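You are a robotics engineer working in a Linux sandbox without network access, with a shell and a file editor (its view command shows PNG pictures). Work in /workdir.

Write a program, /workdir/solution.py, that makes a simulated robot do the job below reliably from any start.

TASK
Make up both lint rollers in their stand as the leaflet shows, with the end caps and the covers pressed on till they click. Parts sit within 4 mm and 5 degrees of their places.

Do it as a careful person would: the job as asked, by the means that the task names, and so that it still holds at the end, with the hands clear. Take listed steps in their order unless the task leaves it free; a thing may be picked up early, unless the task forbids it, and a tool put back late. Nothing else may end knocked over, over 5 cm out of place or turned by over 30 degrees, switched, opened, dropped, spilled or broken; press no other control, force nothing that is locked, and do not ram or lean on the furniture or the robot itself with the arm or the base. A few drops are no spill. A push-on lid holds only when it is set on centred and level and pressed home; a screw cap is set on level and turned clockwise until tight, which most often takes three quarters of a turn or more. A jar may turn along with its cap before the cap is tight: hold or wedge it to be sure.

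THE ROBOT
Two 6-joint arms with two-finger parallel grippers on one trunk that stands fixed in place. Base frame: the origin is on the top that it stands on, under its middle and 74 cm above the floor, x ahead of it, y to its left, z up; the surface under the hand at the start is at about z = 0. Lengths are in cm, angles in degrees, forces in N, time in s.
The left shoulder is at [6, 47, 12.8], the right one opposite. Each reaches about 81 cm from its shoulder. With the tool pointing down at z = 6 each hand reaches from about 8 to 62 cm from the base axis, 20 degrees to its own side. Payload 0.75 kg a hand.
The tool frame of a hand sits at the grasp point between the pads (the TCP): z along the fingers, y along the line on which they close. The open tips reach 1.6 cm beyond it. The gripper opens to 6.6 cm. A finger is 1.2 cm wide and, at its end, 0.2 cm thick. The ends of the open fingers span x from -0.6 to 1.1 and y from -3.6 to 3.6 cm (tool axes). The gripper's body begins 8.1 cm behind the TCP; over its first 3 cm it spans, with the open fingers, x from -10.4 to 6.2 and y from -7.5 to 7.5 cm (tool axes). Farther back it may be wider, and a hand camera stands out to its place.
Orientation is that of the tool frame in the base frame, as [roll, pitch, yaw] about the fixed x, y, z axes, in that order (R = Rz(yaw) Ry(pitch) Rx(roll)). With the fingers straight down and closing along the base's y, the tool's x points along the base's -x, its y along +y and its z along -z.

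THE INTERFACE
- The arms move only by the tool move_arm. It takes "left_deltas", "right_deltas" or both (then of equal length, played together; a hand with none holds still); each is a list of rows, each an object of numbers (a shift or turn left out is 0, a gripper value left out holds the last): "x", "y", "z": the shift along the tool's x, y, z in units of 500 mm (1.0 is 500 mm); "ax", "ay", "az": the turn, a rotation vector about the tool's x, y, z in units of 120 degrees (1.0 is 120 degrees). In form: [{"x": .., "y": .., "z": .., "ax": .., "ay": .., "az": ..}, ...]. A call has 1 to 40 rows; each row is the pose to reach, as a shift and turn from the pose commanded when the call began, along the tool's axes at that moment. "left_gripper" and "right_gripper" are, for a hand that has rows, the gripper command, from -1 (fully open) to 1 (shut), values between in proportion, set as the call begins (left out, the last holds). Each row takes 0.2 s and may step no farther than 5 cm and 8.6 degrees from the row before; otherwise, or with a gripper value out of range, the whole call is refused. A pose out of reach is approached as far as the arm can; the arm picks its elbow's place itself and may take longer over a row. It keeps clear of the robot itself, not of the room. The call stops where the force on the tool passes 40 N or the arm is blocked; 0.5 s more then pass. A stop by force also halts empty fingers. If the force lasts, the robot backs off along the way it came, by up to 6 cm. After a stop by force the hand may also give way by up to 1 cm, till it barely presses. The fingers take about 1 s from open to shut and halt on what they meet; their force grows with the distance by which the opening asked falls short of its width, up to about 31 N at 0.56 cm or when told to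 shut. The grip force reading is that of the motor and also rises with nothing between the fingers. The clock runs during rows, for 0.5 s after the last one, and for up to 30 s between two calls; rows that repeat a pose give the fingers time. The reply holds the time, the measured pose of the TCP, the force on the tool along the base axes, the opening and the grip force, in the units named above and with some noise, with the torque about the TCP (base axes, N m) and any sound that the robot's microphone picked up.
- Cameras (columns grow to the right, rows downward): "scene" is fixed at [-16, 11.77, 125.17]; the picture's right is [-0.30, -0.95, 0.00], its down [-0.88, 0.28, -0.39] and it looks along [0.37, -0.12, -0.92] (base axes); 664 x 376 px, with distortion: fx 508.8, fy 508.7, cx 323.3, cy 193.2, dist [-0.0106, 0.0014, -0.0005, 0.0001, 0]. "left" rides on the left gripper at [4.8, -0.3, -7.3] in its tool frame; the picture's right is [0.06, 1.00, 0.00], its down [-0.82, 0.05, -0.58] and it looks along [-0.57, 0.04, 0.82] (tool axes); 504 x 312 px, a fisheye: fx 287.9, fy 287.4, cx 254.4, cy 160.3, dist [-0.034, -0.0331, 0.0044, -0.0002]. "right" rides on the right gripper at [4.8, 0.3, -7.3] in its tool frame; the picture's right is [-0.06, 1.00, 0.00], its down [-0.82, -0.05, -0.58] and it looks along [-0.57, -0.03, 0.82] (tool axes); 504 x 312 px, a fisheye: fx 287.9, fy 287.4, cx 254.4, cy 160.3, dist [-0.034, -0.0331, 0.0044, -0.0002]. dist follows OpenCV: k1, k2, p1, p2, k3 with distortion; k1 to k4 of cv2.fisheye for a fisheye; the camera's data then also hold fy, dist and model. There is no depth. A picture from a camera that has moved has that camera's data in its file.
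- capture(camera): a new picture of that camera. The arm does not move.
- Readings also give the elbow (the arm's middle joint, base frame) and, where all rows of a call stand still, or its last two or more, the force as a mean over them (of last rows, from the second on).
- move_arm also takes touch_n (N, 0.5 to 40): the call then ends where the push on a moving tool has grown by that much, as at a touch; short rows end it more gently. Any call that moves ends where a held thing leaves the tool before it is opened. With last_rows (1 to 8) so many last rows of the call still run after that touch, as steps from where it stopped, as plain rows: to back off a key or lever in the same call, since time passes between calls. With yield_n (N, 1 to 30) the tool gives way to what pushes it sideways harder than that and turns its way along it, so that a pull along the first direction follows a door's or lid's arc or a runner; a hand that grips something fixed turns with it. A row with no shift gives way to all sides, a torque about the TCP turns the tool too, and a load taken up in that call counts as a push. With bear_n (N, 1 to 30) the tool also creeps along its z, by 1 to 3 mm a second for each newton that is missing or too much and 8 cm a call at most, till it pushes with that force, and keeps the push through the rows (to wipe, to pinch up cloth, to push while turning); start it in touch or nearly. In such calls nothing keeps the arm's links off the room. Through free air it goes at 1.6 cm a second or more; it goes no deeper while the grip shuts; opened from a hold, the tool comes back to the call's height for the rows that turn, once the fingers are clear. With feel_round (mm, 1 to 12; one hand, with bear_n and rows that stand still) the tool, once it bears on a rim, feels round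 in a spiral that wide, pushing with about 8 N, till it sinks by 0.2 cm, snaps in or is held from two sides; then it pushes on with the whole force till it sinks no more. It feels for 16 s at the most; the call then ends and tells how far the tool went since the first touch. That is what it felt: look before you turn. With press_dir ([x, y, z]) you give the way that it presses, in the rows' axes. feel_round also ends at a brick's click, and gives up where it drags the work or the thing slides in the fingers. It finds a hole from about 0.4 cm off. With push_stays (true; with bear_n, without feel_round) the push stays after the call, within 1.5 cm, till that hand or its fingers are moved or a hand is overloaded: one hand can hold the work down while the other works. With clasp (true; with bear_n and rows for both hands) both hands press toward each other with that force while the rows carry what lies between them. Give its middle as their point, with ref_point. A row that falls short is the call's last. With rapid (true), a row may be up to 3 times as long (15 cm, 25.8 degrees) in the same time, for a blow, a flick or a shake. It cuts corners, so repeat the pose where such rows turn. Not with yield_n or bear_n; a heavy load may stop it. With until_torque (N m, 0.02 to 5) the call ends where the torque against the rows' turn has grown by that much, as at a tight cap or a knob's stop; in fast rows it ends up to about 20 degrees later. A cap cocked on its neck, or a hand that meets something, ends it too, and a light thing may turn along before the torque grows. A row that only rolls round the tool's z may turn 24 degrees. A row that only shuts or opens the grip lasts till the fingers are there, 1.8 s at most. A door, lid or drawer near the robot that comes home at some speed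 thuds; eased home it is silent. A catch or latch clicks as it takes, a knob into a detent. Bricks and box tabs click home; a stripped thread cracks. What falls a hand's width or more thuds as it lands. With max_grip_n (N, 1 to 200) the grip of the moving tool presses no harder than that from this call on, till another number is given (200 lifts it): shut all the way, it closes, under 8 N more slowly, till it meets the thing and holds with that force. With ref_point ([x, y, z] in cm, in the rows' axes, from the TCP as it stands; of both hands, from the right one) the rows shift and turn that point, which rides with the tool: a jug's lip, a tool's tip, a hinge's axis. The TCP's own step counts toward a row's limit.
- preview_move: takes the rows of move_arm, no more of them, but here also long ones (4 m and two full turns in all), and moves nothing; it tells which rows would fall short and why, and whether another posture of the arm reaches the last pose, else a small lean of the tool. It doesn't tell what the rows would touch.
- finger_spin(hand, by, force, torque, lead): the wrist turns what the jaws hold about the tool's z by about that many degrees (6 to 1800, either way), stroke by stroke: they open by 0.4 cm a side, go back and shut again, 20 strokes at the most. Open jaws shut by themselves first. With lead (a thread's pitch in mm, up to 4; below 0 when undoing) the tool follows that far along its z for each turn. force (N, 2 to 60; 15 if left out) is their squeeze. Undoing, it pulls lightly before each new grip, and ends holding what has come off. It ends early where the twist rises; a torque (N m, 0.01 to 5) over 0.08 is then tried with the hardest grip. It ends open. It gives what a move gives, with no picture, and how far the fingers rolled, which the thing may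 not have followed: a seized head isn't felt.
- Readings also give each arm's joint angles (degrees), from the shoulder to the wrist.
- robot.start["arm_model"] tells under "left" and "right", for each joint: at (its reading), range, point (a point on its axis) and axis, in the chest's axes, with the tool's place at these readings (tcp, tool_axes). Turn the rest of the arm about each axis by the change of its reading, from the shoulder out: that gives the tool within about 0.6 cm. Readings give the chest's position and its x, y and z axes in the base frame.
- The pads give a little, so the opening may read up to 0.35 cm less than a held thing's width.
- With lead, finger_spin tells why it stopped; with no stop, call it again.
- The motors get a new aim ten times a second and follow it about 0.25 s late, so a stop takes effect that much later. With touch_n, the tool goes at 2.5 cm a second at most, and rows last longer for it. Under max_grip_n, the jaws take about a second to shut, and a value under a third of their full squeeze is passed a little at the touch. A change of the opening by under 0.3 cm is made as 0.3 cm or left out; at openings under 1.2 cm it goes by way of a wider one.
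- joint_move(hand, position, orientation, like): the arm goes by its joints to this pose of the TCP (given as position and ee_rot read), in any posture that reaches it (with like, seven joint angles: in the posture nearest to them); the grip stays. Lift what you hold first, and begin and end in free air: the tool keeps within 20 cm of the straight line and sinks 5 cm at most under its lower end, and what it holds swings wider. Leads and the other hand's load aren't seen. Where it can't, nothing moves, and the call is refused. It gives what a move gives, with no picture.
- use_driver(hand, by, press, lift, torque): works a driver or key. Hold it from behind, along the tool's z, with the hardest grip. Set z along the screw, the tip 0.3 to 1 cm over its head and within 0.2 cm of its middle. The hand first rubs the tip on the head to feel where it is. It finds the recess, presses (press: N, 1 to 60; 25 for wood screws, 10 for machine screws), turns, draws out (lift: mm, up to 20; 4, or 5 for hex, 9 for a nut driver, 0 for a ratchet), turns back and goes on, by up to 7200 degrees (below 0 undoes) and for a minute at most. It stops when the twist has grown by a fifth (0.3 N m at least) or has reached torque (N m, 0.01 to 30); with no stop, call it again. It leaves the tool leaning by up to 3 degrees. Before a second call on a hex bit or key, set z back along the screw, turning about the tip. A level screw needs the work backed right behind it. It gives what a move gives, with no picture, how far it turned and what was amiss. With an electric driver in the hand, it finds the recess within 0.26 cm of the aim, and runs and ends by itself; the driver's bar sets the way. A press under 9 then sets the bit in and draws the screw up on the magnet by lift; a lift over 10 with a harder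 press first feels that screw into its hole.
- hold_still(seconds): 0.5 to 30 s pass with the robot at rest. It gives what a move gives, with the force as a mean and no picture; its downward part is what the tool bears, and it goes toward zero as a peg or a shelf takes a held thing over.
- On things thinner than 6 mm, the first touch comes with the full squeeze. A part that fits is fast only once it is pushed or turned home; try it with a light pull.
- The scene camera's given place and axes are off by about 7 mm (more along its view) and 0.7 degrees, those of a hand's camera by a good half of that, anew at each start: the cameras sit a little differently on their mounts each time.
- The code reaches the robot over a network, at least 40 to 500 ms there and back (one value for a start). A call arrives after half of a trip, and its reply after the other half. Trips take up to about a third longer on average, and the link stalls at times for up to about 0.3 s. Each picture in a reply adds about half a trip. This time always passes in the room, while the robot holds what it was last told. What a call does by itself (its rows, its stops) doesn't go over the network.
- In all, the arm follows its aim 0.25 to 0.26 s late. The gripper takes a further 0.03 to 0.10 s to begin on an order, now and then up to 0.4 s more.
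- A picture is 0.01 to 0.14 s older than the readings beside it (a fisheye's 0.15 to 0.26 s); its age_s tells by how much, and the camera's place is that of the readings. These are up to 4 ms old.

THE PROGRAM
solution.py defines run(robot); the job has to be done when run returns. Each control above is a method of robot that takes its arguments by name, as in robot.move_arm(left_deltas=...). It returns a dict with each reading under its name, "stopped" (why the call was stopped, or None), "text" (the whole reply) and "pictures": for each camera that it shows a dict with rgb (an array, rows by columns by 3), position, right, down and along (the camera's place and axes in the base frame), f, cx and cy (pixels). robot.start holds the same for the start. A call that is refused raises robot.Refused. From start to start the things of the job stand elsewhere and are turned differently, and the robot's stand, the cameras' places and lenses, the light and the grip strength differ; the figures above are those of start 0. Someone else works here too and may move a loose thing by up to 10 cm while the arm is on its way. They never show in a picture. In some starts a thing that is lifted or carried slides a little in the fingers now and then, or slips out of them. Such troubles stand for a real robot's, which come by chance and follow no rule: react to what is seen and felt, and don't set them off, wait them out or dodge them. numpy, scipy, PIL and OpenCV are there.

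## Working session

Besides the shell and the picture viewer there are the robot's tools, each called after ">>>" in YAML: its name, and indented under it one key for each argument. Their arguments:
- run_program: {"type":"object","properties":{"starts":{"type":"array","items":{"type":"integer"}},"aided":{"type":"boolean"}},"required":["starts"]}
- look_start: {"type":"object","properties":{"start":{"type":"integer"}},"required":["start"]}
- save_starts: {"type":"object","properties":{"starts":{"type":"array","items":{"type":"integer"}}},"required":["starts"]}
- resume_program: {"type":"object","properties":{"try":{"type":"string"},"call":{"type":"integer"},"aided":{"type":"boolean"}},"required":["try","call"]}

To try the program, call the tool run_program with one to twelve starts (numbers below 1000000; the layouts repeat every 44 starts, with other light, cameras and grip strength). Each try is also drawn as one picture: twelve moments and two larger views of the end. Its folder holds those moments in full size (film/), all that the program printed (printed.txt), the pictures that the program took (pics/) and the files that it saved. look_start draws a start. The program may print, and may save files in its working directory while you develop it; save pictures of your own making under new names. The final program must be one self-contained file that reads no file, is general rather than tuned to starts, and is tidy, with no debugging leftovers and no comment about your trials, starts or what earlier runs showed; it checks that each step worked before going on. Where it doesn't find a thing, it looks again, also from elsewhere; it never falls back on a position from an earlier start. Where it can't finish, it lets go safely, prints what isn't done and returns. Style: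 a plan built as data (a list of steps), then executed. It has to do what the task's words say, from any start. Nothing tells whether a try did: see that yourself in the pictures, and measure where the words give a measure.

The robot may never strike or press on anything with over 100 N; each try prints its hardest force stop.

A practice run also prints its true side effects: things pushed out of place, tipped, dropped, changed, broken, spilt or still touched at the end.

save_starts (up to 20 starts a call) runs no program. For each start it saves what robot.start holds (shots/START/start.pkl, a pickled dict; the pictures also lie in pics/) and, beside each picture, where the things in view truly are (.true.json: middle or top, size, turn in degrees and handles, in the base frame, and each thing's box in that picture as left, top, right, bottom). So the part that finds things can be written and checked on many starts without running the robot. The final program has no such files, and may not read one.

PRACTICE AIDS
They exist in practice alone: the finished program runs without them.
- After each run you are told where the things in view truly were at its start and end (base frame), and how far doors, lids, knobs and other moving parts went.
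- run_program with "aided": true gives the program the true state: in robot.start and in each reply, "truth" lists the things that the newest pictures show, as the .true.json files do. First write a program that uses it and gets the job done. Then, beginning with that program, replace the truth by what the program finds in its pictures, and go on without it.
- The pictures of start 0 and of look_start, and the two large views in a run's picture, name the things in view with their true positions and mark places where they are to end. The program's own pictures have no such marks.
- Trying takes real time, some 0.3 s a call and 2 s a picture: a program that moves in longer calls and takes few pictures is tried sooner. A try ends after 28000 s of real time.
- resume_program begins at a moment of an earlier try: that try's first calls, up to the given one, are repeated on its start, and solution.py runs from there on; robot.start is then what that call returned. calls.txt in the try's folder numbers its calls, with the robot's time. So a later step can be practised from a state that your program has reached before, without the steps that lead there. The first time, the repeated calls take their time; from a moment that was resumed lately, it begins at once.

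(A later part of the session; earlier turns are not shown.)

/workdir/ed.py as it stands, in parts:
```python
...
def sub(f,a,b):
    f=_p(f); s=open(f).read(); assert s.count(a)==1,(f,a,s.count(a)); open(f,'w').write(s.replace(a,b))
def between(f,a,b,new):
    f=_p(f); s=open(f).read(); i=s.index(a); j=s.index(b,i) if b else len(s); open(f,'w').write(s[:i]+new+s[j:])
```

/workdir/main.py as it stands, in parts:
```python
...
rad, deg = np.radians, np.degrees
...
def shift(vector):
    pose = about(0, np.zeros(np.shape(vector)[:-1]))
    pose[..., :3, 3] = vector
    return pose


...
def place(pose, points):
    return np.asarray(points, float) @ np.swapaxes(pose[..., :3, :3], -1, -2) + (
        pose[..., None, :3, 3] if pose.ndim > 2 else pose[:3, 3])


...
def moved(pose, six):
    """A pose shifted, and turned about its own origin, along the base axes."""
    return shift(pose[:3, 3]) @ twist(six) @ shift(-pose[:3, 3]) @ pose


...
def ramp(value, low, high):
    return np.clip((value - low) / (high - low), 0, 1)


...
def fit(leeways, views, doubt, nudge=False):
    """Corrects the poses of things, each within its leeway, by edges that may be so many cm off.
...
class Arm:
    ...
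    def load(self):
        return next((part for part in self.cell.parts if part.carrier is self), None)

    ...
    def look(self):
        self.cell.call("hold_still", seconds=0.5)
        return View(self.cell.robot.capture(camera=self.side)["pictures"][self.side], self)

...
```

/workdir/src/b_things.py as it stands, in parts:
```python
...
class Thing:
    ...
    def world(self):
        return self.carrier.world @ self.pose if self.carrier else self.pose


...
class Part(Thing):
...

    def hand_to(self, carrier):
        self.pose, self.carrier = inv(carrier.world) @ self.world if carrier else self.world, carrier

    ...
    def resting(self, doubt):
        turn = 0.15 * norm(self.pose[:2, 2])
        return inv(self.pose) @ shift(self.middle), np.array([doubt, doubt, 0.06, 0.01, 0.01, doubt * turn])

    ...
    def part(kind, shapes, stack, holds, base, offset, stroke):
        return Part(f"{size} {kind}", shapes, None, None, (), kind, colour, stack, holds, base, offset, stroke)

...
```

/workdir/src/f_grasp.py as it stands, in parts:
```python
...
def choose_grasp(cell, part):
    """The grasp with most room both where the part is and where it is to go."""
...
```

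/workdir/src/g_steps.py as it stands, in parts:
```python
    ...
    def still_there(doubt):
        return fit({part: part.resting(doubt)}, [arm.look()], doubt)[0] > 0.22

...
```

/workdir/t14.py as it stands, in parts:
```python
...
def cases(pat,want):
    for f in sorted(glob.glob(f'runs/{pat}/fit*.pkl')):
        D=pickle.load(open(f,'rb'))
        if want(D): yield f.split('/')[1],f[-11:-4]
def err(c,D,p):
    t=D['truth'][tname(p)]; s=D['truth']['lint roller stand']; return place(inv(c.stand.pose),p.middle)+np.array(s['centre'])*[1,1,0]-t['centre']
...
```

```bash
cd /workdir && cat src/e_cell.py src/f_grasp.py
```

```text
# ---------------------------------------------------------------- the workplace

# Where the right hand looks at the stand from: azimuth, elevation, roll, distance. The left one mirrors it.
SURVEY = np.array([(-60, 80, 135, 24), (-30, 80, 90, 24), (30, 35, 90, 42), (0, 65, -45, 32),
                   (0, 35, 0, 32), (60, 35, -90, 42), (30, 50, -135, 32), (60, 65, 180, 32)])
LEAFLET_FOOT, TALLEST_LOOSE = 20.2, 12
FOUND = 0.3  # the agreement of its edges at which a thing counts as seen


class Cell:
    """The robot and all that it knows of its workplace."""

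    def __init__(self, robot):
        self.robot = robot
        self.random = np.random.default_rng(0)
        self.arms = [Arm(self, side, robot.start) for side in SHOULDERS]
        self.board, self.stand = make_scenery()
        self.parts = (make_roller(self.stand, "large", "blue", 1.2, 1.32, 2.65, 10)
                      + make_roller(self.stand, "small", "pink", 0.95, 1.0, 2.15, 8))
        self.cradles, self.snaps = [], 0

    def other(self, arm):
        return self.arms[arm is self.arms[0]]

    def nearest_arm(self):
        return min(self.arms, key=lambda arm: norm(arm.tool[:2, 3] - self.stand.pose[:2, 3]))

    def things(self):
        return [thing for thing in [self.stand] + self.parts if thing.pose is not None]

    def missing(self):
        return [part for part in self.parts if part.pose is None]

    def call(self, control, **arguments):
        reply = getattr(self.robot, control)(**arguments)
        for arm in self.arms:
            arm.update(reply)
        self.snaps += any(line.startswith("heard") and ("snap" in line or "click" in line)
                          for line in reply["text"].splitlines())
        return reply

    # ---- what is in the way

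    def furniture(self):
        leaflet = self.board.pose @ shift(LEAFLET_FOOT * X) @ about(1, rad(20)) @ shift([5, 0, 14])
        return [Block(leaflet, (5, 24, 14.5)), Block(self.stand.pose, (5, 10, STAND_TOP))] + self.cradles + [
            Block(self.stand.pose @ shift(socket), (2.1, 2.1, COLLAR_TOP), True) for socket in SOCKETS.values()]

    def blocks(self, without=None):
        """Everything to keep off. While a part is missing, that is all the space in which it may be."""
        ground = [Block(shift(-50 * Z), (200, 200, 50 + TALLEST_LOOSE * bool(self.missing()))),
                  Block(self.board.pose, (*BOARD_HALF, BOARD_TOP)), Block(np.eye(4), (6, 6, 150), True)]
        ground += [Block(arm.shoulder @ shift(-12 * Z), (12, 12, 6), True) for arm in self.arms]
        standing = [part for part in self.things()[1:] if part is not without and part.carrier not in self.arms]
        return ground + self.furniture() + [block for part in standing for block in part.blocks()]

    def support(self, points):
        """Height of the board, or of the table, under each point."""
        return BOARD_TOP * (abs(place(inv(self.board.pose), points)[..., :2]) < BOARD_HALF).all(-1)

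    # ---- calibration

    def survey(self):
        """Looks at the stand from all round with both hands, and learns their errors from it."""
        self.board.pose = self.stand.pose = shift([28, 0, 0])
        for arm in self.arms:
            arm.grip(FULL_OPENING)
            arm.park()
        self.find_board(View(self.robot.capture(camera="scene")["pictures"]["scene"]))
        target, views, matches = place(self.stand.pose, 3 * Z), [], []
        for arm, mirror in zip(self.arms, (-1, 1)):
            bearing = deg(np.arctan2(*(target - arm.shoulder[:3, 3])[1::-1]))
            for azimuth, elevation, roll, distance in SURVEY * [mirror, 1, mirror, 1]:
                tools = arm.facing(target, bearing + azimuth, elevation, roll, distance * np.array([1, 1.2, 0.85, 1.4]))
                choices = np.swapaxes(arm.solve(tools), 0, 1).reshape(-1, 6)
                choices = choices[abs(choices[:, 3]) < rad(135)]
                for posture in arm.roomy(choices)[:1]:
                    arm.travel(posture)
                    views.append(arm.look())
                    found = self.register(views[-1])
                    matches += found if agreement(found) > FOUND else []
            arm.park()
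            if len({match.view for match in matches if match.view.arm is arm}) < 4:
                raise Trouble(f"the {arm.side} hand does not see the stand")
        if agreement(self.calibrate(matches)) < FOUND:
            raise Trouble("the pictures of the stand do not agree")
        for view in views:
            view.locate()
        self.balance_colours(views)
        return views

    def find_board(self, view):
        """Lays board and stand where the scene picture shows them."""
        self.board.pose = shift([30, 0, 0])
        for span, step, turn in ((16, 1.0, 0), (1.5, 0.5, 4)):
            self.stand.pose = self.board.pose @ shift(STAND_ON_BOARD)
            slides = np.arange(-span, span + 0.1, step)
            moves = np.array([moved(self.board.pose, [x, y, 0, 0, 0, rad(yaw)]) for x, y, yaw in
                              itertools.product(slides, slides, range(-turn, turn + 1))]) @ inv(self.board.pose)
            self.board.pose = view.best_overlay([self.board, self.stand], moves) @ self.board.pose
        self.stand.pose = self.board.pose @ shift(STAND_ON_BOARD)

    def register(self, view):
        """Matches board and stand in a picture whose camera pose may be some degrees off."""
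        scenery, angles = [self.board, self.stand], rad(np.arange(-11, 11.1, 1))
        turns = about(0, angles)[:, None, None] @ about(1, angles)[:, None] @ about(2, rad([-5, 0, 5]))
        start = view.best_overlay(scenery, view.pose @ turns.reshape(-1, 4, 4) @ inv(view.pose))
        start, values = inv(start) @ view.pose, None
        view.pose = start
        for reach in (14, 10, 6, 4, 3):
            matches = view.match(self.board, reach) + view.match(self.stand, reach)
            values = adjust(lambda six: setattr(view, "pose", start @ twist(six)),
                            np.repeat([1.5, 0.1], 3), matches, max(reach / 5, 0.5), values)
        return matches

    def calibrate(self, matches):
        """Finds the errors of both arms, and the poses of board and stand, from all the matches."""
        views, values = list(dict.fromkeys(match.view for match in matches)), None
        board, count = self.board.pose, len(Arm.ERROR_SIZES)

        def assign(numbers):
            self.arms[0].errors, self.arms[1].errors, on_table, on_board = np.split(
                numbers, [count, 2 * count, 2 * count + 3])
            self.board.pose = board @ twist(np.insert(on_table, [2] * 3, 0))
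            self.stand.pose = self.board.pose @ shift(STAND_ON_BOARD) @ twist(np.insert(on_board, [2] * 3, 0))
            for view in views:
                view.locate()

        sizes = np.r_[Arm.ERROR_SIZES, Arm.ERROR_SIZES, 3, 3, 0.05, 0.1, 0.1, 0.005]
        for scale in (20, 3, 1):
            values = adjust(assign, sizes, matches, scale, values)
        matches = [match for view in views for thing in (self.board, self.stand) for match in view.match(thing, 3)]
        adjust(assign, sizes, matches, 1, values)
        return matches

    def balance_colours(self, views):
        """Takes each camera's colour cast out of its pictures, by the colour of the mat."""
        spots = place(self.board.pose, list(itertools.product(range(-14, 15, 2), range(-34, 35, 2), [BOARD_TOP])))
        for arm in self.arms:
            own = [view for view in views if view.arm is arm]
            light, red, blue = np.median(np.hstack([view.samples(spots) for view in own]), axis=1) - MAT_TONE
            cast = np.exp(light + np.array([red, 0, blue]) - (red + blue) / 3)
            arm.colour_cast = arm.colour_cast * cast
            for view in own:
                view.rgb /= cast.astype(np.float32)

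    # ---- finding parts

    def search(self, views=()):
        """Finds the missing parts: first where they are likely to be, then all over the table. Tells whether it did."""
        views, likely = list(views), [part.last_seen for part in self.missing() if part.last_seen is not None]
        if len(likely) < len(self.missing()):
            likely += [(14, -30), (38, -32), (42, -8), (42, 12), place(self.board.pose, 22 * Y)[:2]]
        anywhere = sorted(itertools.product((12, 28, 44), range(-44, 45, 22)),
                          key=lambda spot: norm(spot - np.array(likely[0])))
        for spots in [likely] + [[spot] for spot in anywhere]:
            for spot in spots:
                views += self.overlook(np.r_[spot, 3], 2 if len(spots) > 2 else 3)
            far = self.board.pose[0, 3] + LEAFLET_FOOT + 2
            self.identify(views, np.maximum(np.min(spots, 0) - 22, (0, -70)), np.minimum(np.max(spots, 0) + 22, (far, 70)))
            if not self.missing():
                return True
        return False

    def overlook(self, spot, count):
        arm = min(self.arms, key=lambda arm: norm(spot - arm.shoulder[:3, 3]) + 100 * bool(arm.load))
        self.other(arm).park()
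        views, standing = [], [part for part in self.parts if part.fitted]
        for _ in range(count):
            views.append(arm.observe(spot + np.vstack([5 * ring(5), 11 * ring(9)]), (50, 85), (30, 40), views, standing))
        return views

    def identify(self, views, low, high):
        """Gives a pose to each missing part that the views show between two corners on the table."""
        haze = Haze(self, views, low, high)
        haze.claim(self.furniture() + [block for part in self.things()[1:] for block in part.blocks()])
        for part in 2 * sorted(self.missing(), key=lambda part: list(KINDS).index(part.kind)):
            if part.pose is not None:
                continue
            fit_best(part, haze.guesses(part), views, 0.8, FOUND)
            if part.pose is not None:
                haze.claim(part.blocks())
                self.note_cradles(part)

    def note_cradles(self, part):
        if part.kind == "handle" and part.last_seen is None:
            turn = about(2, np.arctan2(part.pose[1, 2], part.pose[0, 2]))
            self.cradles += [Block(shift(place(part.pose, height * Z) * [1, 1, 0]) @ turn, (0.6, 1.8, 4.4))
                             for height in (2.1, part.length - 3)]


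# ---------------------------------------------------------------- choosing a grasp

HOVER, LIFT, GAP = 7, 7, 1.5  # before gripping, after gripping, and before going in
TIP = np.array([0.22, 0, 1.6])
# How much wider than a part the fingers open, how far their tips pass its axis at most, and the cost of that.
ROOMY, SNUG = (2.0, 1.0, 0.0), (0.9, 0.4, 1.5)


@dataclass
class Grasp:
    arm: Arm
    posture: np.ndarray  # from which the hand sets out
    hold: np.ndarray  # the tool's pose in the part's frame
    opening: float


def opening_for(part, spare=ROOMY[0]):
    return min(part.width + spare, FULL_OPENING)


def awkwardness(arm, ways, opening, blocks):
    """Rates ways of the tool (way, pose along it) by free space and by the joints' reserve.

    Gives the cost of each way, infinite if it cannot be gone, and the postures along it.
    """
    joints = arm.solve(ways)
    reserve = deg(np.minimum(joints - JOINT_RANGE[0], JOINT_RANGE[1] - joints).min((-2, -1)))
    bend = deg(abs(joints[..., 4]).min(-1))
    possible = (reserve > 3) & (bend > 12) & (np.ptp(joints, axis=-2).max(-1) < rad(100))
    cost = np.full(possible.shape, np.inf)
    on_tool = np.vstack([finger_balls(opening), HAND_BALLS])
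    balls = arm.balls(joints[possible], on_tool)
    wanted = np.r_[np.clip(1.4 - 0.25 * on_tool[:, 2], 1, 3.5), np.full(balls.shape[-2] - len(on_tool), 4)]
    tight = np.maximum(1 - clearances(balls, blocks) / wanted, 0).max((-2, -1))
    cost[possible] = (np.where(tight < 1, 2 * tight ** 2, np.inf).sum(0) + ramp(reserve[possible], 12, 0) ** 2
                      + ramp(bend[possible], 35, 10) ** 2 + ramp(deg(abs(joints[possible][:, 0, 3])), 100, 170))
    return cost.min(0), joints[np.argmin(cost, 0), np.arange(len(ways))]


def ways_in(part, tools):
    """For tool poses in the part's frame: the way down to its seat and away again."""
    seated, start = part.seat @ tools, shift((part.stroke + GAP + 1.5) * Z)
    return np.stack([start @ seated, shift(part.stroke / 2 * Z) @ seated, seated, seated @ shift(-HOVER * Z)], 1)


def choose_grasp(cell, part):
    """The grasp with most room both where the part is and where it is to go."""
    best, choice, kind = np.inf, None, KINDS[part.kind]
    for (spare, depth, cost), arm, height, pitch, roll in itertools.product(
            (ROOMY, SNUG), cell.arms, part.holds, kind.pitches, (0, 180)):
        if cost > best:
            break
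        holds = shift(height * Z) @ aimed(np.arange(0, 360, 10), pitch, roll) @ shift(min(kind.beyond, depth) * Z - TIP)
        at, opening = part.world @ holds, opening_for(part, spare)
        taking, postures = awkwardness(arm, np.stack([at @ shift(-HOVER * Z), at, shift(LIFT * Z) @ at], 1),
                                       opening, cell.blocks())
        taking += cost + 6 * at[:, 2, 1] ** 2 * (abs(part.world[2, 2]) < 0.7) + 0.02 * abs(pitch - kind.pitches[1])
        taking += sum(ramp(at[:, :3, 2] @ direction, 0.7, 1) for direction in part.tried)
        if taking.min() < best:
            cost = taking.min() + awkwardness(arm, ways_in(part, holds), opening_for(part), cell.blocks(part))[0].min()
            if cost < best:
                best, choice = cost, Grasp(arm, postures[np.argmin(taking), 0], holds[np.argmin(taking)], opening)
    if choice is None:
        raise Trouble(f"there is no way to grip the {part.name}")
    return choice


def choose_push(cell, part):
    """The steepest way to set the shut fingertips on the part's top that leaves the hand room."""
    best, choice = np.inf, None
    for arm, pitch, roll in itertools.product(cell.arms, range(85, 44, -10), (0, 180)):
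        lowest_edge = np.array([FINGER[0, 1 if roll else 2], 0, TIP[2]])
        holds = shift(part.length * Z) @ aimed(np.arange(0, 360, 10), pitch, roll) @ shift(-lowest_edge)
        at = part.world @ holds
        cost, postures = awkwardness(arm, np.stack([shift(3.5 * Z) @ at, at], 1), 0, cell.blocks(part))
        if cost.min() - pitch / 100 < best:
            best, choice = cost.min() - pitch / 100, Grasp(arm, postures[np.argmin(cost), 0], holds[np.argmin(cost)], 0)
    if choice is None:
        raise Trouble(f"there is no way to press the {part.name}")
    return choice
```

```bash
cd /workdir && cat src/g_steps.py src/h_plan.py; cat dev.py; cat rep.py; cat ed.py
```

```text
# ---------------------------------------------------------------- the steps

def set_out(cell, grasp):
    cell.other(grasp.arm).park()
    grasp.arm.grip(grasp.opening)
    grasp.arm.travel(grasp.posture)
    return grasp.arm


def close_on(part, grasp):
    """Brings the fingers round a part and shuts them. Tells whether they have it."""
    arm, goal = grasp.arm, part.world @ grasp.hold
    if arm.creep(goal, goal[:3, 2], 0.9) > 0.45:
        return False
    arm.reach(goal, within=0.12, height=0.15, speed=4)
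    arm.grip(0, KINDS[part.kind].squeeze)
    if abs(arm.opening - part.width + 0.1) > 0.6:
        arm.grip(grasp.opening)
        return False
    return True


def take(cell, part):
    """Picks a part up, looking at it on the way in since it may have been moved."""
    def still_there(doubt):
        return fit({part: part.resting(doubt)}, [arm.look()], doubt)[0] > 0.22

    grasp = choose_grasp(cell, part)
    part.tried += ((part.world @ grasp.hold)[:3, 2],)
    arm = set_out(cell, grasp)
    with arm.close_work(extra=4):
        there = still_there(1.0)
        if there:
            arm.reach(part.world @ grasp.hold @ shift(-3.5 * Z), within=0.25, speed=4)
        if not (there and still_there(0.4) and close_on(part, grasp)):
            part.lose()
            raise Trouble(f"the {part.name} is not where it was")
    part.pose, part.carrier, part.clicked = inv(grasp.hold), arm, False
    above = shift(LIFT * Z) @ arm.tool
    part.taken_from = arm.postures_along([above])[0], arm.tool
    arm.slide(above, speed=5)


def let_go(arm, part):
    """Opens the fingers and draws them back."""
    arm.grip(opening_for(part))
    arm.slide(arm.tool @ shift(-HOVER * Z), speed=5)


def put_back(arm):
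    """Lays the part that an arm holds down where it came from."""
    part = arm.load
    arm.cell.other(arm).park()
    arm.travel(part.taken_from[0])
    arm.creep(part.taken_from[1], -Z, 0.5)
    part.lose()
    let_go(arm, part)


def held_over_seat(part, height):
    """The tool pose that holds the part so high over its seat."""
    return in_line(part.world, part.seat @ shift(height * Z)) @ inv(part.pose)


def carry(cell, part):
    """Brings a held part over its seat, from the side that leaves the arm most room."""
    arm = part.carrier
    tools = about(2, rad(np.arange(0, 360, 10))) @ inv(part.pose)
    cost, postures = awkwardness(arm, ways_in(part, tools), opening_for(part), cell.blocks())
    if np.isinf(cost.min()):
        raise Trouble(f"the {part.name} cannot be put in as it is held")
    cell.other(arm).park()
    arm.travel(postures[np.argmin(cost), 0])


def look_at(cell, part, arm, count):
    """Pictures of a part and what it goes on: so many from the other hand, and one from this."""
    reach = min(part.length, 7) if part.carrier is arm else part.length
    points = place(part.world, np.outer(np.linspace(-7, reach, 9), Z))
    beside = [other for other in cell.parts if other.fitted and other.colour != part.colour]
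    views = []
    for _ in range(count):
        views.append(cell.other(arm).observe(points[points[:, 2] > 3], (0, 45), (18, 32), views, beside))
    return views + [arm.look()]


def footing(cell, part):
    """Puts what is under a part back at its proper place, and tells how it may be off."""
    under = [other for other in cell.parts if other.fitted and other.colour == part.colour and other is not part]
    for other in under:
        other.assume_seated()
    return {other: other.seated() for other in under} or {cell.stand: (np.eye(4), [0.5, 0.5, 0.15, 0, 0, 0.05])}


def measure(cell, part, views):
    """Measures a part against what it goes on. Tells whether both were seen."""
    seen = fit({part: part.free(0.6), **footing(cell, part)}, views, 0.8, nudge=True)
    return min(seen[0], max(seen[1:])) > 0.25


def line_up(cell, part):
    """Measures a held part, which may have turned or slid between the pads, until it is in line with its seat."""
    arm, pads = part.carrier, shift(TIP - KINDS[part.kind].beyond * Z)
    turns = pads @ about(1, np.array([0, 1, -1, 2, -2]) * min(0.3, 2.5 / part.length)) @ inv(pads)
    slides = shift(np.outer([1, -1], min(1.8, part.length / 3) * Z))
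    for _ in range(4):
        before, views = part.pose, look_at(cell, part, arm, 2)
        fit_best(part, [*(turns @ before), *(before @ slides)], views, 1.0)
        if part.pose is None or not measure(cell, part, views):
            part.pose = before
        elif part.misplacement()[0] < 1 and part.misplacement()[2] < 5:
            return
        else:
            carry(cell, part)
    raise Trouble(f"the {part.name} cannot be seen well enough")


def lower(arm, part):
    """Slides a part down to its seat, in short steps while it enters."""
    arm.reach(held_over_seat(part, part.stroke + 1.2), within=0.2, height=0.3, speed=3)
    with arm.close_work(extra=0.5):
        for height, step in ((max(part.stroke - 3.5, 0.05), 0.4), (0.05, 1.0)):
            if part.misplacement()[1] > height + 0.45:
                left = arm.creep(held_over_seat(part, height), -part.seat[:3, 2], step)
                if left > KINDS[part.kind].short:
                    raise Trouble(f"the {part.name} did not go on")


def check_seat(cell, part, arm):
    """Makes sure that a part stands on its seat."""
    found, part.fitted = None, False
    for count in (1, 2, 2):
        part.assume_seated()
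        if part.kind == "cover":
            part.fitted = covered(cell, part, look_at(cell, part, arm, 2))
        elif measure(cell, part, look_at(cell, part, arm, count)):
            found, (beside, above, lean) = part.world, part.misplacement()
            unpressed = KINDS[part.kind].clicks and not part.clicked
            part.fitted = beside < 0.5 and above < (1.0 if unpressed else 0.4) and lean < 8
        if part.fitted:
            return
    part.lose()
    part.pose = found
    raise Trouble(f"the {part.name} is not on its seat")


def covered(cell, cover, views):
    """The edges of a cover that is on are faint, but it tints the roll under it."""
    roll = next(part for part in cell.parts if (part.kind, part.colour) == ("roll", cover.colour))
    roll.shapes[0].colour = "tinted"
    fits = [(fit(footing(cell, cover), views, doubt, nudge=True), cover.base.pose) for doubt in (0.25, 0.8)]
    seen, cover.base.pose = max(fits, key=lambda result: sum(result[0]))
    axis = place(roll.world, np.outer(np.linspace(0.2, 0.7, 8), roll.length * Z))
    tint = likeness(f"clear {cover.colour}", np.hstack([view.samples(axis) for view in views[:-1]]))
    return max(seen) > 0.25 and (tint > 0.2).sum() > len(tint) / 2


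def set_in_place(cell, part):
    if part.pose is None and not cell.search():
        part.assume_seated()
    if not part.carrier:
        take(cell, part)
    arm = cell.nearest_arm()
    if part.carrier in cell.arms:
        arm, snaps = part.carrier, cell.snaps
        carry(cell, part)
        line_up(cell, part)
        lower(arm, part)
        part.hand_to(part.base)
        part.clicked = cell.snaps > snaps
        let_go(arm, part)
    check_seat(cell, part, arm)


def press_home(cell, part):
    """Presses on a part with the shut fingertips, harder and harder until it clicks."""
    push = choose_push(cell, part)
    arm, touch, snaps = set_out(cell, push), part.world @ push.hold, cell.snaps
    with arm.close_work():
        arm.reach(shift(1.2 * Z) @ touch)
        arm.creep(shift(-Z) @ touch, -Z, 0.4, limit=0.4)
        at_touch = arm.aim
        with contextlib.suppress(Stopped):
            for _ in range(10):
                if cell.snaps == snaps and gap(touch, arm.tool)[2] > -1:
                    arm.slide(arm.tool, push=-5 * Z)
            arm.play(np.linspace(arm.aim, at_touch, 4)[1:])
        part.clicked = cell.snaps > snaps
    arm.reach(shift(4 * Z) @ touch, within=0.6, height=0.8)
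    arm.grip(FULL_OPENING)
    check_seat(cell, part, arm)
    if not part.clicked:
        raise Trouble(f"the {part.name} did not click")


def stand_upright(cell, cover):
    """A roller has some play in its socket: if it leans there, takes it by its cover and centres it."""
    def off_centre():
        return norm(place(inv(centred) @ cover.world, cover.length * Z)[:2])

    centred = cell.stand.pose @ shift(cover.base.offset + cover.offset)
    arm = cell.nearest_arm()
    arm.park()
    check_seat(cell, cover, arm)
    if off_centre() > 0.25:
        grasp = choose_grasp(cell, cover)
        arm = set_out(cell, grasp)
        arm.reach(cover.world @ grasp.hold @ shift(-3.5 * Z), within=0.25, speed=4)
        if close_on(cover, grasp):
            arm.reach(in_line(cover.world, centred) @ grasp.hold, within=0.1, speed=2)
        let_go(arm, cover)
        check_seat(cell, cover, arm)
        if off_centre() > 0.33:
            raise Trouble(f"the roller with the {cover.name} still leans")
    cover.upright = True


def look_round(cell, _):
    if not cell.search(cell.survey()):
        raise Trouble(f"the {cell.missing()[0].name} is nowhere to be seen")


def draw_back(cell, _):
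    for arm in sorted(cell.arms, key=lambda arm: -arm.tool[2, 3]):
        if arm.load:
            put_back(arm)
        arm.park()


# ---------------------------------------------------------------- the plan

ATTEMPTS = 6


@dataclass
class Step:
    text: str
    action: object
    part: Part = None
    sign: str = None  # what holds of the part once the step is done, and as long as it stays done
    attempts: int = 0
    finished: bool = False

    @property
    def done(self):
        return getattr(self.part, self.sign) if self.part else self.finished


def make_plan(cell):
    plan = [Step("look over the workplace", look_round)]
    for kind, handling in KINDS.items():
        for part in (part for part in cell.parts if part.kind == kind):
            plan.append(Step(f"set the {part.name} in its place", set_in_place, part, "fitted"))
            if handling.clicks:
                plan.append(Step(f"press the {part.name} on till it clicks", press_home, part, "clicked"))
    plan += [Step(f"stand the roller with the {part.name} upright", stand_upright, part, "upright")
             for part in cell.parts if part.kind == "cover"]
    return plan + [Step("draw the hands back", draw_back)]


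@contextlib.contextmanager
def attempt(cell, text):
    try:
        yield
    except (Trouble, cell.robot.Refused) as trouble:
        print(f"Could not {text}: {trouble}.")


def execute(cell, plan):
    """Works at the first step that is not done, until all are or one has failed too often."""
    while (step := next((step for step in plan if not step.done), None)) and step.attempts < ATTEMPTS:
        step.attempts += 1
        with attempt(cell, step.text):
            step.action(cell, step.part)
            step.finished = True
        for arm in cell.arms:
            if arm.load and step.attempts % 2 == 0:
                with attempt(cell, f"lay the {arm.load.name} down for a new grip"):
                    put_back(arm)
    if step:
        with attempt(cell, "clear the hands"):
            draw_back(cell, None)


def run(robot):
    warnings.filterwarnings("ignore", "Gimbal lock")
    cell = Cell(robot)
    plan = make_plan(cell)
    execute(cell, plan)
    left = [step.text for step in plan if not step.done]
    print("Not done: " + "; ".join(left) + "." if left else "Both lint rollers are made up.")
"""dev harness: logging, checkpoints"""
import sys,pickle,warnings,time,glob,os; sys.path.insert(0,'/workdir'); warnings.simplefilter('ignore')
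import main as M
from main import *
np.set_printoptions(precision=2,suppress=True,linewidth=200)
NAMES={'handle':'roller handle','roll':'sticky roll','cap':'end cap','cover':'roller cover'}
class Proxy:
    def __init__(s,r): s.r=r; s.start=r.start; s.Refused=r.Refused; s.n=0; s.truth={}; s.t=0; s.note(r.start)
    def note(s,rep):
        for t in rep.get('truth') or []: s.truth[t['name']]=dict(t,n=s.n)
        s.t=rep.get('t',s.t); s.last=rep
    def __getattr__(s,k):
        def f(**a):
            s.n+=1
            try: rep=getattr(s.r,k)(**a)
            except s.Refused as e: print('  #%d refused'%s.n,k,str(e)[:150],a.get('hand'),np.array(a.get('like',0)),'from',[deg(x.joints) for x in C.arms]); s.n-=1; raise
            s.note(rep)
            extra=[l for l in rep['text'].splitlines() if k!='capture' and not l.startswith(('t:','left_','right_','chest','left joints','right joints','stops so far'))]
            if extra: print('  #%d'%s.n,k,'TEXT',extra)
            return rep
        return f
P=None; C=None; VERBOSE=1
class Tee:
    def __init__(s): s.f=open("log.txt","w"); s.o=sys.stdout
    def write(s,t):
        s.f.write(t); s.f.flush(); s.b=getattr(s,"b","")+t
        while "\n" in s.b:
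            l,s.b=s.b.split("\n",1)
            if l.startswith(("LEFT","Could","Not done")): s.o.write(l[:260]+"\n")
    def flush(s): s.o.flush()
def tname(p): return p.name.split()[0]+' '+NAMES[p.kind]
def terr(p):
    t=P.truth.get(tname(p)); s=P.truth.get('lint roller stand')
    if not t or not s or p.pose is None: return ''
    rel=place(inv(C.stand.pose),p.middle)+np.array(s['centre'])*[1,1,0]
    return 'true %s tilt %s (#%d) err %s'%(t['centre'],t.get('tilt'),t['n'],rel-t['centre'])
def draw(v,things,k=2):
    im=cv2.resize(np.clip(v.rgb*1.3,0,255).astype(np.uint8)[...,::-1],None,fx=k,fy=k,interpolation=cv2.INTER_CUBIC)
    def dot(u,col): cv2.circle(im,(int((u[0]+.5)*k),int((u[1]+.5)*k)),1,col,-1)
    for t in things:
        for s in t.shapes:
            for u in v.project(place(t.pose_in(v),v.outline(t,s)[0])): dot(u,(0,255,255))
        for m in v.match(t,3):
            for u,e in zip(v.project(place(t.pose_in(v),m.points)),m.errors()): dot(u,(0,255,0) if abs(e)<1.2 else (0,0,255))
    return im
def state(c):
    return dict(arms=[{k:getattr(a,k) for k in('errors','colour_cast','aim','drag','mount','joints','reading','opening')} for a in c.arms],board=c.board.pose,stand=c.stand.pose,cradles=c.cradles,
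        parts=[dict({k:getattr(p,k) for k in('pose','fitted','clicked','upright','last_seen','taken_from','tried')},carrier=p.carrier and getattr(p.carrier,'side','base')) for p in c.parts],n=P.n if P else 0,random=c.random.bit_generator.state)
def restore(c,s):
    for a,d in zip(c.arms,s['arms']): a.__dict__.update(d)
    c.board.pose,c.stand.pose,c.cradles=s['board'],s['stand'],s['cradles']; c.random.bit_generator.state=s['random']
    for i,(p,d) in enumerate(zip(c.parts,s['parts'])):
        if isinstance(d,tuple): d=dict(pose=d[0],carrier=d[1],fitted=d[2],last_seen=d[3],clicked=s['clicked'][i]); old=True
        else: old=False
        p.__dict__.update(d); p.carrier={None:None,'left':c.arms[0],'right':c.arms[1],'base':p.base}[p.carrier]
        if old and p.fitted: p.hand_to(p.base)
def vdump(v): return dict(side=v.arm.side,pic=v.picture,states=list(v.states.values()))
def vload(c,d):
    keep=[(a.joints,a.reading,a.opening) for a in c.arms]
    for a,s in zip(c.arms,d['states']): a.joints,a.reading,a.opening=s
    v=View(d['pic'],[a for a in c.arms if a.side==d['side']][0])
    for a,s in zip(c.arms,keep): a.joints,a.reading,a.opening=s
    return v
def checkpoint(tag=''):
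    pickle.dump(state(C),open('ck%04d.pkl'%P.n,'wb')); print('== #%d t=%.0f'%(P.n,P.t),tag,flush=True)
_vi=View.__init__
def vi(s,picture,arm=None): _vi(s,picture,arm); s.picture=picture
View.__init__=vi
def hook():
    _fit=M.fit; _slide=Arm.slide; _id=Cell.identify; _cg=M.choose_grasp
    def fit(doubts,views,doubt,nudge=False):
        if sys._getframe(1).f_code.co_name=='fit_best': return _fit(doubts,views,doubt,nudge)
        pickle.dump(dict(state=state(C),doubts=[(t.name,d) for t,d in doubts.items()],doubt=doubt,views=[vdump(v) for v in views],nudge=nudge,truth=P.truth),open('fit%04d.pkl'%P.n,'wb'))
        before=[t.world for t in doubts]; r=_fit(doubts,views,doubt,nudge)
        for t,b,q in zip(doubts,before,r):
            m=shift(getattr(t,'length',0)/2*Z); g=gap(b@m,t.world@m)
            print('  #%d fit %s %.2f moved %.2f cm %.1f deg'%(P.n,t.name,q,norm(g[:3]),deg(norm(g[3:]))),*((terr(t),'mis',np.array(t.misplacement()) if t.base.pose is not None and nudge else '') if isinstance(t,Part) else ()))
        cv2.imwrite('fit%04d.jpg'%P.n,np.hstack([draw(v,doubts) for v in views])); return r
    _fb=M.fit_best
    def fit_best(part,guesses,views,*a):
        b=part.pose; _fb(part,guesses,views,*a)
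        if b is not None and part.pose is not None:
            pads=shift(TIP-KINDS[part.kind].beyond*Z); g=untwist(inv(pads)@part.pose@inv(b)@pads); print('  #%d inhand %s shift'%(P.n,part.name),g[:3],'turn',deg(g[3:]))
    M.fit_best=fit_best
    _cv=M.covered
    def covered(c,cover,views):
        r=_cv(c,cover,views); roll=[p for p in c.parts if (p.kind,p.colour)==('roll',cover.colour)][0]
        t=likeness('clear '+cover.colour,np.hstack([v.samples(place(roll.world,np.outer(np.linspace(.2,.7,8),roll.length*Z))) for v in views[:-1]]))
        print('  #%d covered'%P.n,r,'tint %.2f of %d'%((t>.2).mean(),len(t)),'top off',place(inv(c.stand.pose@shift(cover.base.offset))@cover.world,cover.length*Z)[:2],terr(cover)); return r
    M.covered=covered
    def slide(s,goal,*a,**k):
        g0=gap(s.tool,goal); _slide(s,goal,*a,**k); g=gap(s.tool,goal)
        if VERBOSE: print('  #%d slide'%P.n,sys._getframe(1).f_code.co_name,g0[:3],'left',g[:3],'%.1f deg'%deg(norm(g[3:])),'F',s.force,'w',s.opening)
    def identify(s,views,low,high):
        miss=s.missing(); t=time.time(); pickle.dump(dict(state=state(C),views=[vdump(v) for v in views],low=low,high=high,truth=P.truth),open('id%04d.pkl'%P.n,'wb')); _id(s,views,low,high)
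        print('  #%d identify %d views %.0f s'%(P.n,len(views),time.time()-t))
        for p in miss:
            if p.pose is None: print('    ',p.name,'MISSING')
            else: print('    ',p.name,p.middle,'axis',p.pose[:3,2],terr(p))
    def cg(c,p):
        t=time.time(); r=_cg(c,p); a,h=r.arm,r.hold; print('  grasp',a.side,'h %.1f pitch %.0f'%(h[2,3],-deg(np.arcsin(h[2,2]))),'cam','under' if h[2,0]<0 else 'over','tool z',(p.world@h)[:3,2],'open',r.opening,'%.1f s'%(time.time()-t)); return r
    M.fit=fit; Arm.slide=slide; Cell.identify=identify; M.choose_grasp=cg
def begin(robot,resume=None):
    global P,C
    P=Proxy(robot); hook(); sys.stdout=Tee()
    if resume:
        d,n=resume; d=glob.glob('/workdir/runs/'+d)[0]; P.start=pickle.load(open(d+'/start.pkl','rb')); P.note(P.start); C=Cell(P); restore(C,pickle.load(open(d+'/ck%04d.pkl'%n,'rb'))); P.n=n
    else: C=Cell(P)
    pickle.dump(P.start,open('start.pkl','wb'))
    return C,{p.name:p for p in C.parts}
def whole(robot,resume=None,upto=None):
    c,N=begin(robot,resume); plan=M.make_plan(c)[:upto]
    if resume: plan[0].finished=True
    for st in plan:
        def act(cell,part,f=st.action,st=st):
            checkpoint('begin '+st.text); f(cell,part)
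        st.action=act
    try: M.execute(c,plan)
    finally: checkpoint('end'); print('LEFT t=%.0f'%P.t,[s.text for s in plan if not s.done],'RETRIES',[(s.text,s.attempts) for s in plan if s.attempts>1])
import sys,glob,re,numpy as np
def vec(s): return np.array([float(x) for x in s.split()])
for d in sorted(sum([glob.glob('runs/'+a) for a in sys.argv[1:]],[]),key=lambda d:(d[5:8],int(d.split('start')[1]))):
    L=open(d+'/log.txt').read().splitlines(); print('##',d); clicks=[]; seen=set()
    for i,l in enumerate(L):
        if 'heard: snap' in l:
            m=re.search(r'F \[(.*?)\]',L[i+1]); clicks.append((L[i+1].split()[2],vec(m.group(1))[2]) if m else '?')
        elif 'refused' in l or 'TEXT' in l:
            k=re.sub(r'[-\d. ]+','',l)[:90]
            if k not in seen: print(re.sub(' +',' ',l)[:260])
            seen.add(k)
        elif 'inhand' in l:
            a,b=map(vec,re.findall(r'\[(.*?)\]',l))
            if np.abs(a).max()>.7 or np.abs(b).max()>5: print(l)
        elif ' fit ' in l and 'err' in l:
            q=float(l.split(' moved')[0].split()[-1]); e=vec(re.search(r'err \[(.*?)\]',l).group(1)); first=' fit ' not in L[i-1]; own=l.rstrip().endswith('mis')
            if first and (q<.3 or np.abs(e).max()>(.5 if own else .25)): print(l[:170])
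        elif 'covered' in l:
            o=vec(re.search(r'top off \[(.*?)\]',l).group(1))
            if 'False' in l or np.hypot(*o)>.25: print(l[:170])
        elif 'MISSING' in l: print(l)
        elif l.startswith('     ') and 'err' in l and np.abs(vec(re.search(r'err \[(.*?)\]',l).group(1))).max()>.35: print(l[:170])
        elif l.startswith('Could'):
            if l not in seen: print(l[:150])
            seen.add(l)
    print('   clicks',' '.join('%s%.0f'%('' if c[0]=='press_home' else c[0]+':',c[1]) if c!='?' else c for c in clicks))
import os; os.chdir('/workdir')
def _p(f): return f if os.path.exists(f) else 'src/'+f
def sub(f,a,b):
    f=_p(f); s=open(f).read(); assert s.count(a)==1,(f,a,s.count(a)); open(f,'w').write(s.replace(a,b))
def between(f,a,b,new):
    f=_p(f); s=open(f).read(); i=s.index(a); j=s.index(b,i) if b else len(s); open(f,'w').write(s[:i]+new+s[j:])
```

```bash
cd /workdir && cat t26.py; cat t14.py; cat refit.py; cat t10.py; ls runs | tail -30
```

```text
from t14 import *
R={}
for d,n in list(cases('0[12][189]*',lambda D:not D['nudge'] and D['doubt']==1.0))[int(sys.argv[1])::2]:
    c,D,V,N=load(d,n); p=N[D['doubts'][0][0]]; p0=p.pose
    if abs(p0[2,2])>.5 or norm(err(c,D,p))>2 or p.kind=='cap': continue
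    h=inv(p0)@V[0].tools[V[0].arm]@shift(HOVER*Z); key=(p.name,round(-deg(np.arcsin(h[2,2]))/15)*15,'under' if h[2,0]<0 else 'over')
    row=[]
    for s in np.arange(-8,8.1,1):
        p.pose=p0@shift(s*Z); q=fit({p:p.resting(1)},V,1)[0]; row.append((q,err(c,D,p)@p0[:3,2]))
    R.setdefault(key,[]).append(row)
pickle.dump(R,open(f'my/ax{sys.argv[1]}.pkl','wb'))
from refit import *
import main as M,re
def cases(pat,want):
    for f in sorted(glob.glob(f'runs/{pat}/fit*.pkl')):
        D=pickle.load(open(f,'rb'))
        if want(D): yield f.split('/')[1],f[-11:-4]
def err(c,D,p):
    t=D['truth'][tname(p)]; s=D['truth']['lint roller stand']; return place(inv(c.stand.pose),p.middle)+np.array(s['centre'])*[1,1,0]-t['centre']
def own(zs,L):
    E=[];Q=[]
    for d,n in L:
        c,D,V,N=load(d,n); p=N[D['doubts'][0][0]]
        if norm(err(c,D,p))>3: continue
        fr,sz=p.resting(D['doubt']); sz[2]=zs
        q=fit({p:(fr,sz)},V,D['doubt'])[0]; e=err(c,D,p); ax=p.pose[:3,2]; E.append([e@ax,e@np.cross(Z,ax),e[2]]); Q.append(q)
    E=np.abs(E); return 'own along/across/z mean %s max %s  q min %s'%(E.mean(0),E.max(0),np.sort(Q)[:5])
def held(L):
    E=[];Q=[]
    for d,n in L:
        c,D,V,N=load(d,n); p=N[D['doubts'][0][0]]; q=fit({N[k]:x for k,x in D['doubts']},V,D['doubt'],True); e=err(c,D,p)-err(c,D,p.base)*[1,1,1]; E.append([norm(e[:2]),e[2]]); Q.append(q[0])
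    E=np.abs(E); return 'held xy/z mean %s max %s q min %s'%(E.mean(0),E.max(0),np.sort(Q)[:4])
if __name__=='__main__':
    L1=list(cases('01[89]*',lambda D:'cover' in D['doubts'][0][0] and not D['nudge'] and D['doubt']==1.0))
    L2=list(cases('01[89]*',lambda D:'cover' in D['doubts'][0][0] and D['nudge']))
    print(len(L1),len(L2))
    for g in (0.06,0.12,0.2):
        M.CLEAR=g
        for zs in (0.15,0.04): print(g,zs,own(zs,L1),flush=True)
        print(g,held(L2),flush=True)
import dev
from dev import *
class Fake:
    Refused=RuntimeError
    def __init__(s,st): s.start=st
def load(d,name):
    d=glob.glob('/workdir/runs/'+d)[0]; D=pickle.load(open(f'{d}/{name}.pkl','rb')); dev.P=Proxy(Fake(pickle.load(open(d+'/start.pkl','rb')))); dev.C=c=Cell(dev.P); restore(c,D['state']); dev.P.truth=D['truth']
    return c,D,[vload(c,v) for v in D['views']],{t.name:t for t in [c.stand]+c.parts}
if __name__=='__main__':
    d=sys.argv[1]; ims=[]
    for n in sys.argv[2:] or sorted(f[-8:-4] for f in glob.glob(f'runs/{d}/fit*.pkl')):
        c,D,V,N=load(d,'fit%04d'%int(n)); doubts={N[k]:x for k,x in D['doubts']}; t=time.time(); r=fit(doubts,V,D['doubt'],D['nudge'])
        for p,q in zip(doubts,r): print(n,p.name,'%.2f'%q,*((terr(p),np.array(p.misplacement()) if D['nudge'] else '') if isinstance(p,Part) else ()))
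        ims+=[cv2.resize(draw(v,doubts),None,fx=.62,fy=.62,interpolation=cv2.INTER_AREA) for v in V]
    while len(ims)%3: ims.append(ims[0]*0)
    cv2.imwrite('my/a.png',np.vstack([np.hstack(ims[i:i+3]) for i in range(0,len(ims),3)]))
from fake import *
import main as M
def cell_from_truth(n,sign=1):
    c=Cell(Fake(n)); T=truth(n)
    b=np.array(T['lint roller board']['centre']) if 'lint roller board' in T else np.array(T['large roller handle']['centre'])+[0.2,-26.9,0]
    c.board.pose=shift(b*[1,1,0]); c.stand.pose=c.board.pose@shift(STAND_ON_BOARD)
    for p in c.parts:
        t=T.get(p.name.split()[0]+' '+NAMES[p.kind])
        if t is None: p.pose=shift([0,200,0]); continue
        R=about(2,rad(t['yaw']))@about(0,-rad(t['tilt'])*(sign if p.kind=='cover' else 1))
        if p.kind=='cap': R=about(1,rad(t['tilt']))
        if p.kind=='roll' and t['tilt']>150: R=np.eye(4)
        p.pose=shift(t['centre'])@R@shift(-p.length/2*Z); p.t=t; c.note_cradles(p)
    return c,T
if __name__=='__main__':
  for n in [int(a) for a in sys.argv[1:]] or range(44):
    for sign in (1,-1):
        c,T=cell_from_truth(n,sign); out=[]
        for kind in KINDS:
            for p in c.parts:
                if p.kind!=kind: continue
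                if (sign==1 or kind=='cover') and p.pose[1,3]<100:
                    try:
                        g=choose_grasp(c,p); a,q,h=g.arm,g.posture,g.hold; at=p.pose@h
                        b=a.balls(a.solve(at)[np.argmin(np.nan_to_num(joint_distance(a.solve(at),q),nan=1e9))],np.vstack([finger_balls(g.opening),HAND_BALLS])); cl=clearances(b,c.blocks(p)).min()
                        if cl<0.22 or g.opening<opening_for(p): print(p.middle-c.board.pose[:3,3],clearances(b,c.blocks(p)).min(1).argmin()); out.append('%s %.2f open %.1f z %s y %s'%(p.name,cl,g.opening,at[:3,2],at[:3,1]))
                    except Trouble as e: out.append('NO '+p.name+str(p.middle-c.board.pose[:3,3]))
                p.pose=p.seat; p.fitted=True
        if out: print(n,sign,out)
012_start0
013_start0
014_start0
015_start0
016_start0
017_start0
017_start15
017_start3
018_start15
019_start1
019_start12
019_start2
019_start22
019_start39
019_start4
019_start40
019_start43
020_start0
021_start44
021_start47
021_start49
021_start50
021_start51
021_start52
021_start53
021_start54
021_start55
021_start57
021_start58
021_start66
```

```bash
cd /workdir && cp -r src src_021 && python3 - <<'E'
from ed import *
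between('g_steps.py','def take(cell, part):','    grasp = choose_grasp(cell, part)\n    part.tried','''def still_there(arm, part, doubt):
    """Corrects the pose of a loose part by a picture from the hand. Tells whether it is still at its place."""
    view, pose, fits = arm.look(), part.pose, []
    for along in (0, 2, -2, 4, -4) if part.lying and part.length > 5 else (0,):
        part.pose = pose @ shift(along * Z)
        fits.append((fit({part: part.resting(doubt)}, [view], doubt)[0] - 0.04 * abs(np.sign(along)), part.pose))
    merit, part.pose = max(fits, key=lambda result: result[0])
    return merit > 0.2 and abs(place(inv(pose), part.middle)[2] - part.length / 2) < 1.8


def take(cell, part):
    """Picks a part up, looking at it on the way in since it may have been moved."""
''')
sub('g_steps.py','there = still_there(1.0)','there = still_there(arm, part, 1.0)')
sub('g_steps.py','still_there(0.4)','still_there(arm, part, 0.4)')
sub('b_things.py','''    def hand_to(self, carrier):''','''    @property
    def lying(self):
        return abs(self.world[2, 2]) < 0.7

    def hand_to(self, carrier):''')
sub('f_grasp.py','''        taking += cost + 6 * at[:, 2, 1] ** 2 * (abs(part.world[2, 2]) < 0.7) + 0.02 * abs(pitch - kind.pitches[1])
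''','''        seen_end_on = ramp(pitch + (17 if roll else -17), 45, 65)
        taking += cost + 0.02 * abs(pitch - kind.pitches[1]) + part.lying * (6 * at[:, 2, 1] ** 2 + seen_end_on)
''')
E
sh build.sh; cat > t27.py <<'E'
from t14 import *
# replay of both pre-grasp looks through still_there
for doubt in (1.0,0.4):
  bad=0; tot=0
  for d,n in list(cases('0[12][189]*',lambda D:not D['nudge'] and D['doubt']==doubt))[int(sys.argv[1])::2]:
    c,D,V,N=load(d,n); p=N[D['doubts'][0][0]]; p0=p.pose
    if not p.lying: continue
    e0=norm(err(c,D,p)); a=V[0].arm; a.look=lambda:V[0]
    h=inv(p0)@V[0].tools[a]; key=(p.name,round(-deg(np.arcsin(h[2,2]))/15)*15,'under' if h[2,0]<0 else 'over')
    r=still_there(a,p,doubt); tot+=1; e=norm(err(c,D,p))
    if r!=(e0<2) or (r and e>.6): print(doubt,d,n,key,'moved %.1f'%e0,r,'err %.2f'%e,flush=True)
  print(doubt,tot)
E
python3 t27.py 0 > my/o0.txt & python3 t27.py 1 > my/o1.txt; wait; cat my/o0.txt my/o1.txt
```

```text
1.0 019_start39 fit0319 ('small roll', 15, 'over') moved 0.2 False err 2.38
1.0 021_start51 fit0557 ('large cover', 45, 'over') moved 0.1 False err 4.88
1.0 021_start55 fit0515 ('large cover', 15, 'over') moved 3.7 True err 0.77
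1.0 50
0.4 019_start2 fit0655 ('small cover', 15, 'over') moved 0.7 True err 0.62
0.4 019_start40 fit0544 ('large cover', 15, 'over') moved 0.9 True err 2.32
0.4 021_start50 fit0522 ('large cover', 15, 'over') moved 0.2 True err 1.78
0.4 44
1.0 019_start2 fit0652 ('small cover', 15, 'over') moved 2.1 True err 0.28
1.0 021_start51 fit0574 ('large cover', 45, 'over') moved 0.2 False err 5.01
1.0 50
0.4 019_start2 fit0546 ('large cover', 15, 'over') moved 1.1 True err 1.28
0.4 021_start55 fit0559 ('large cover', 15, 'over') moved 0.2 True err 1.54
0.4 021_start58 fit0630 ('small cover', 15, 'over') moved 0.1 True err 1.61
0.4 45
```

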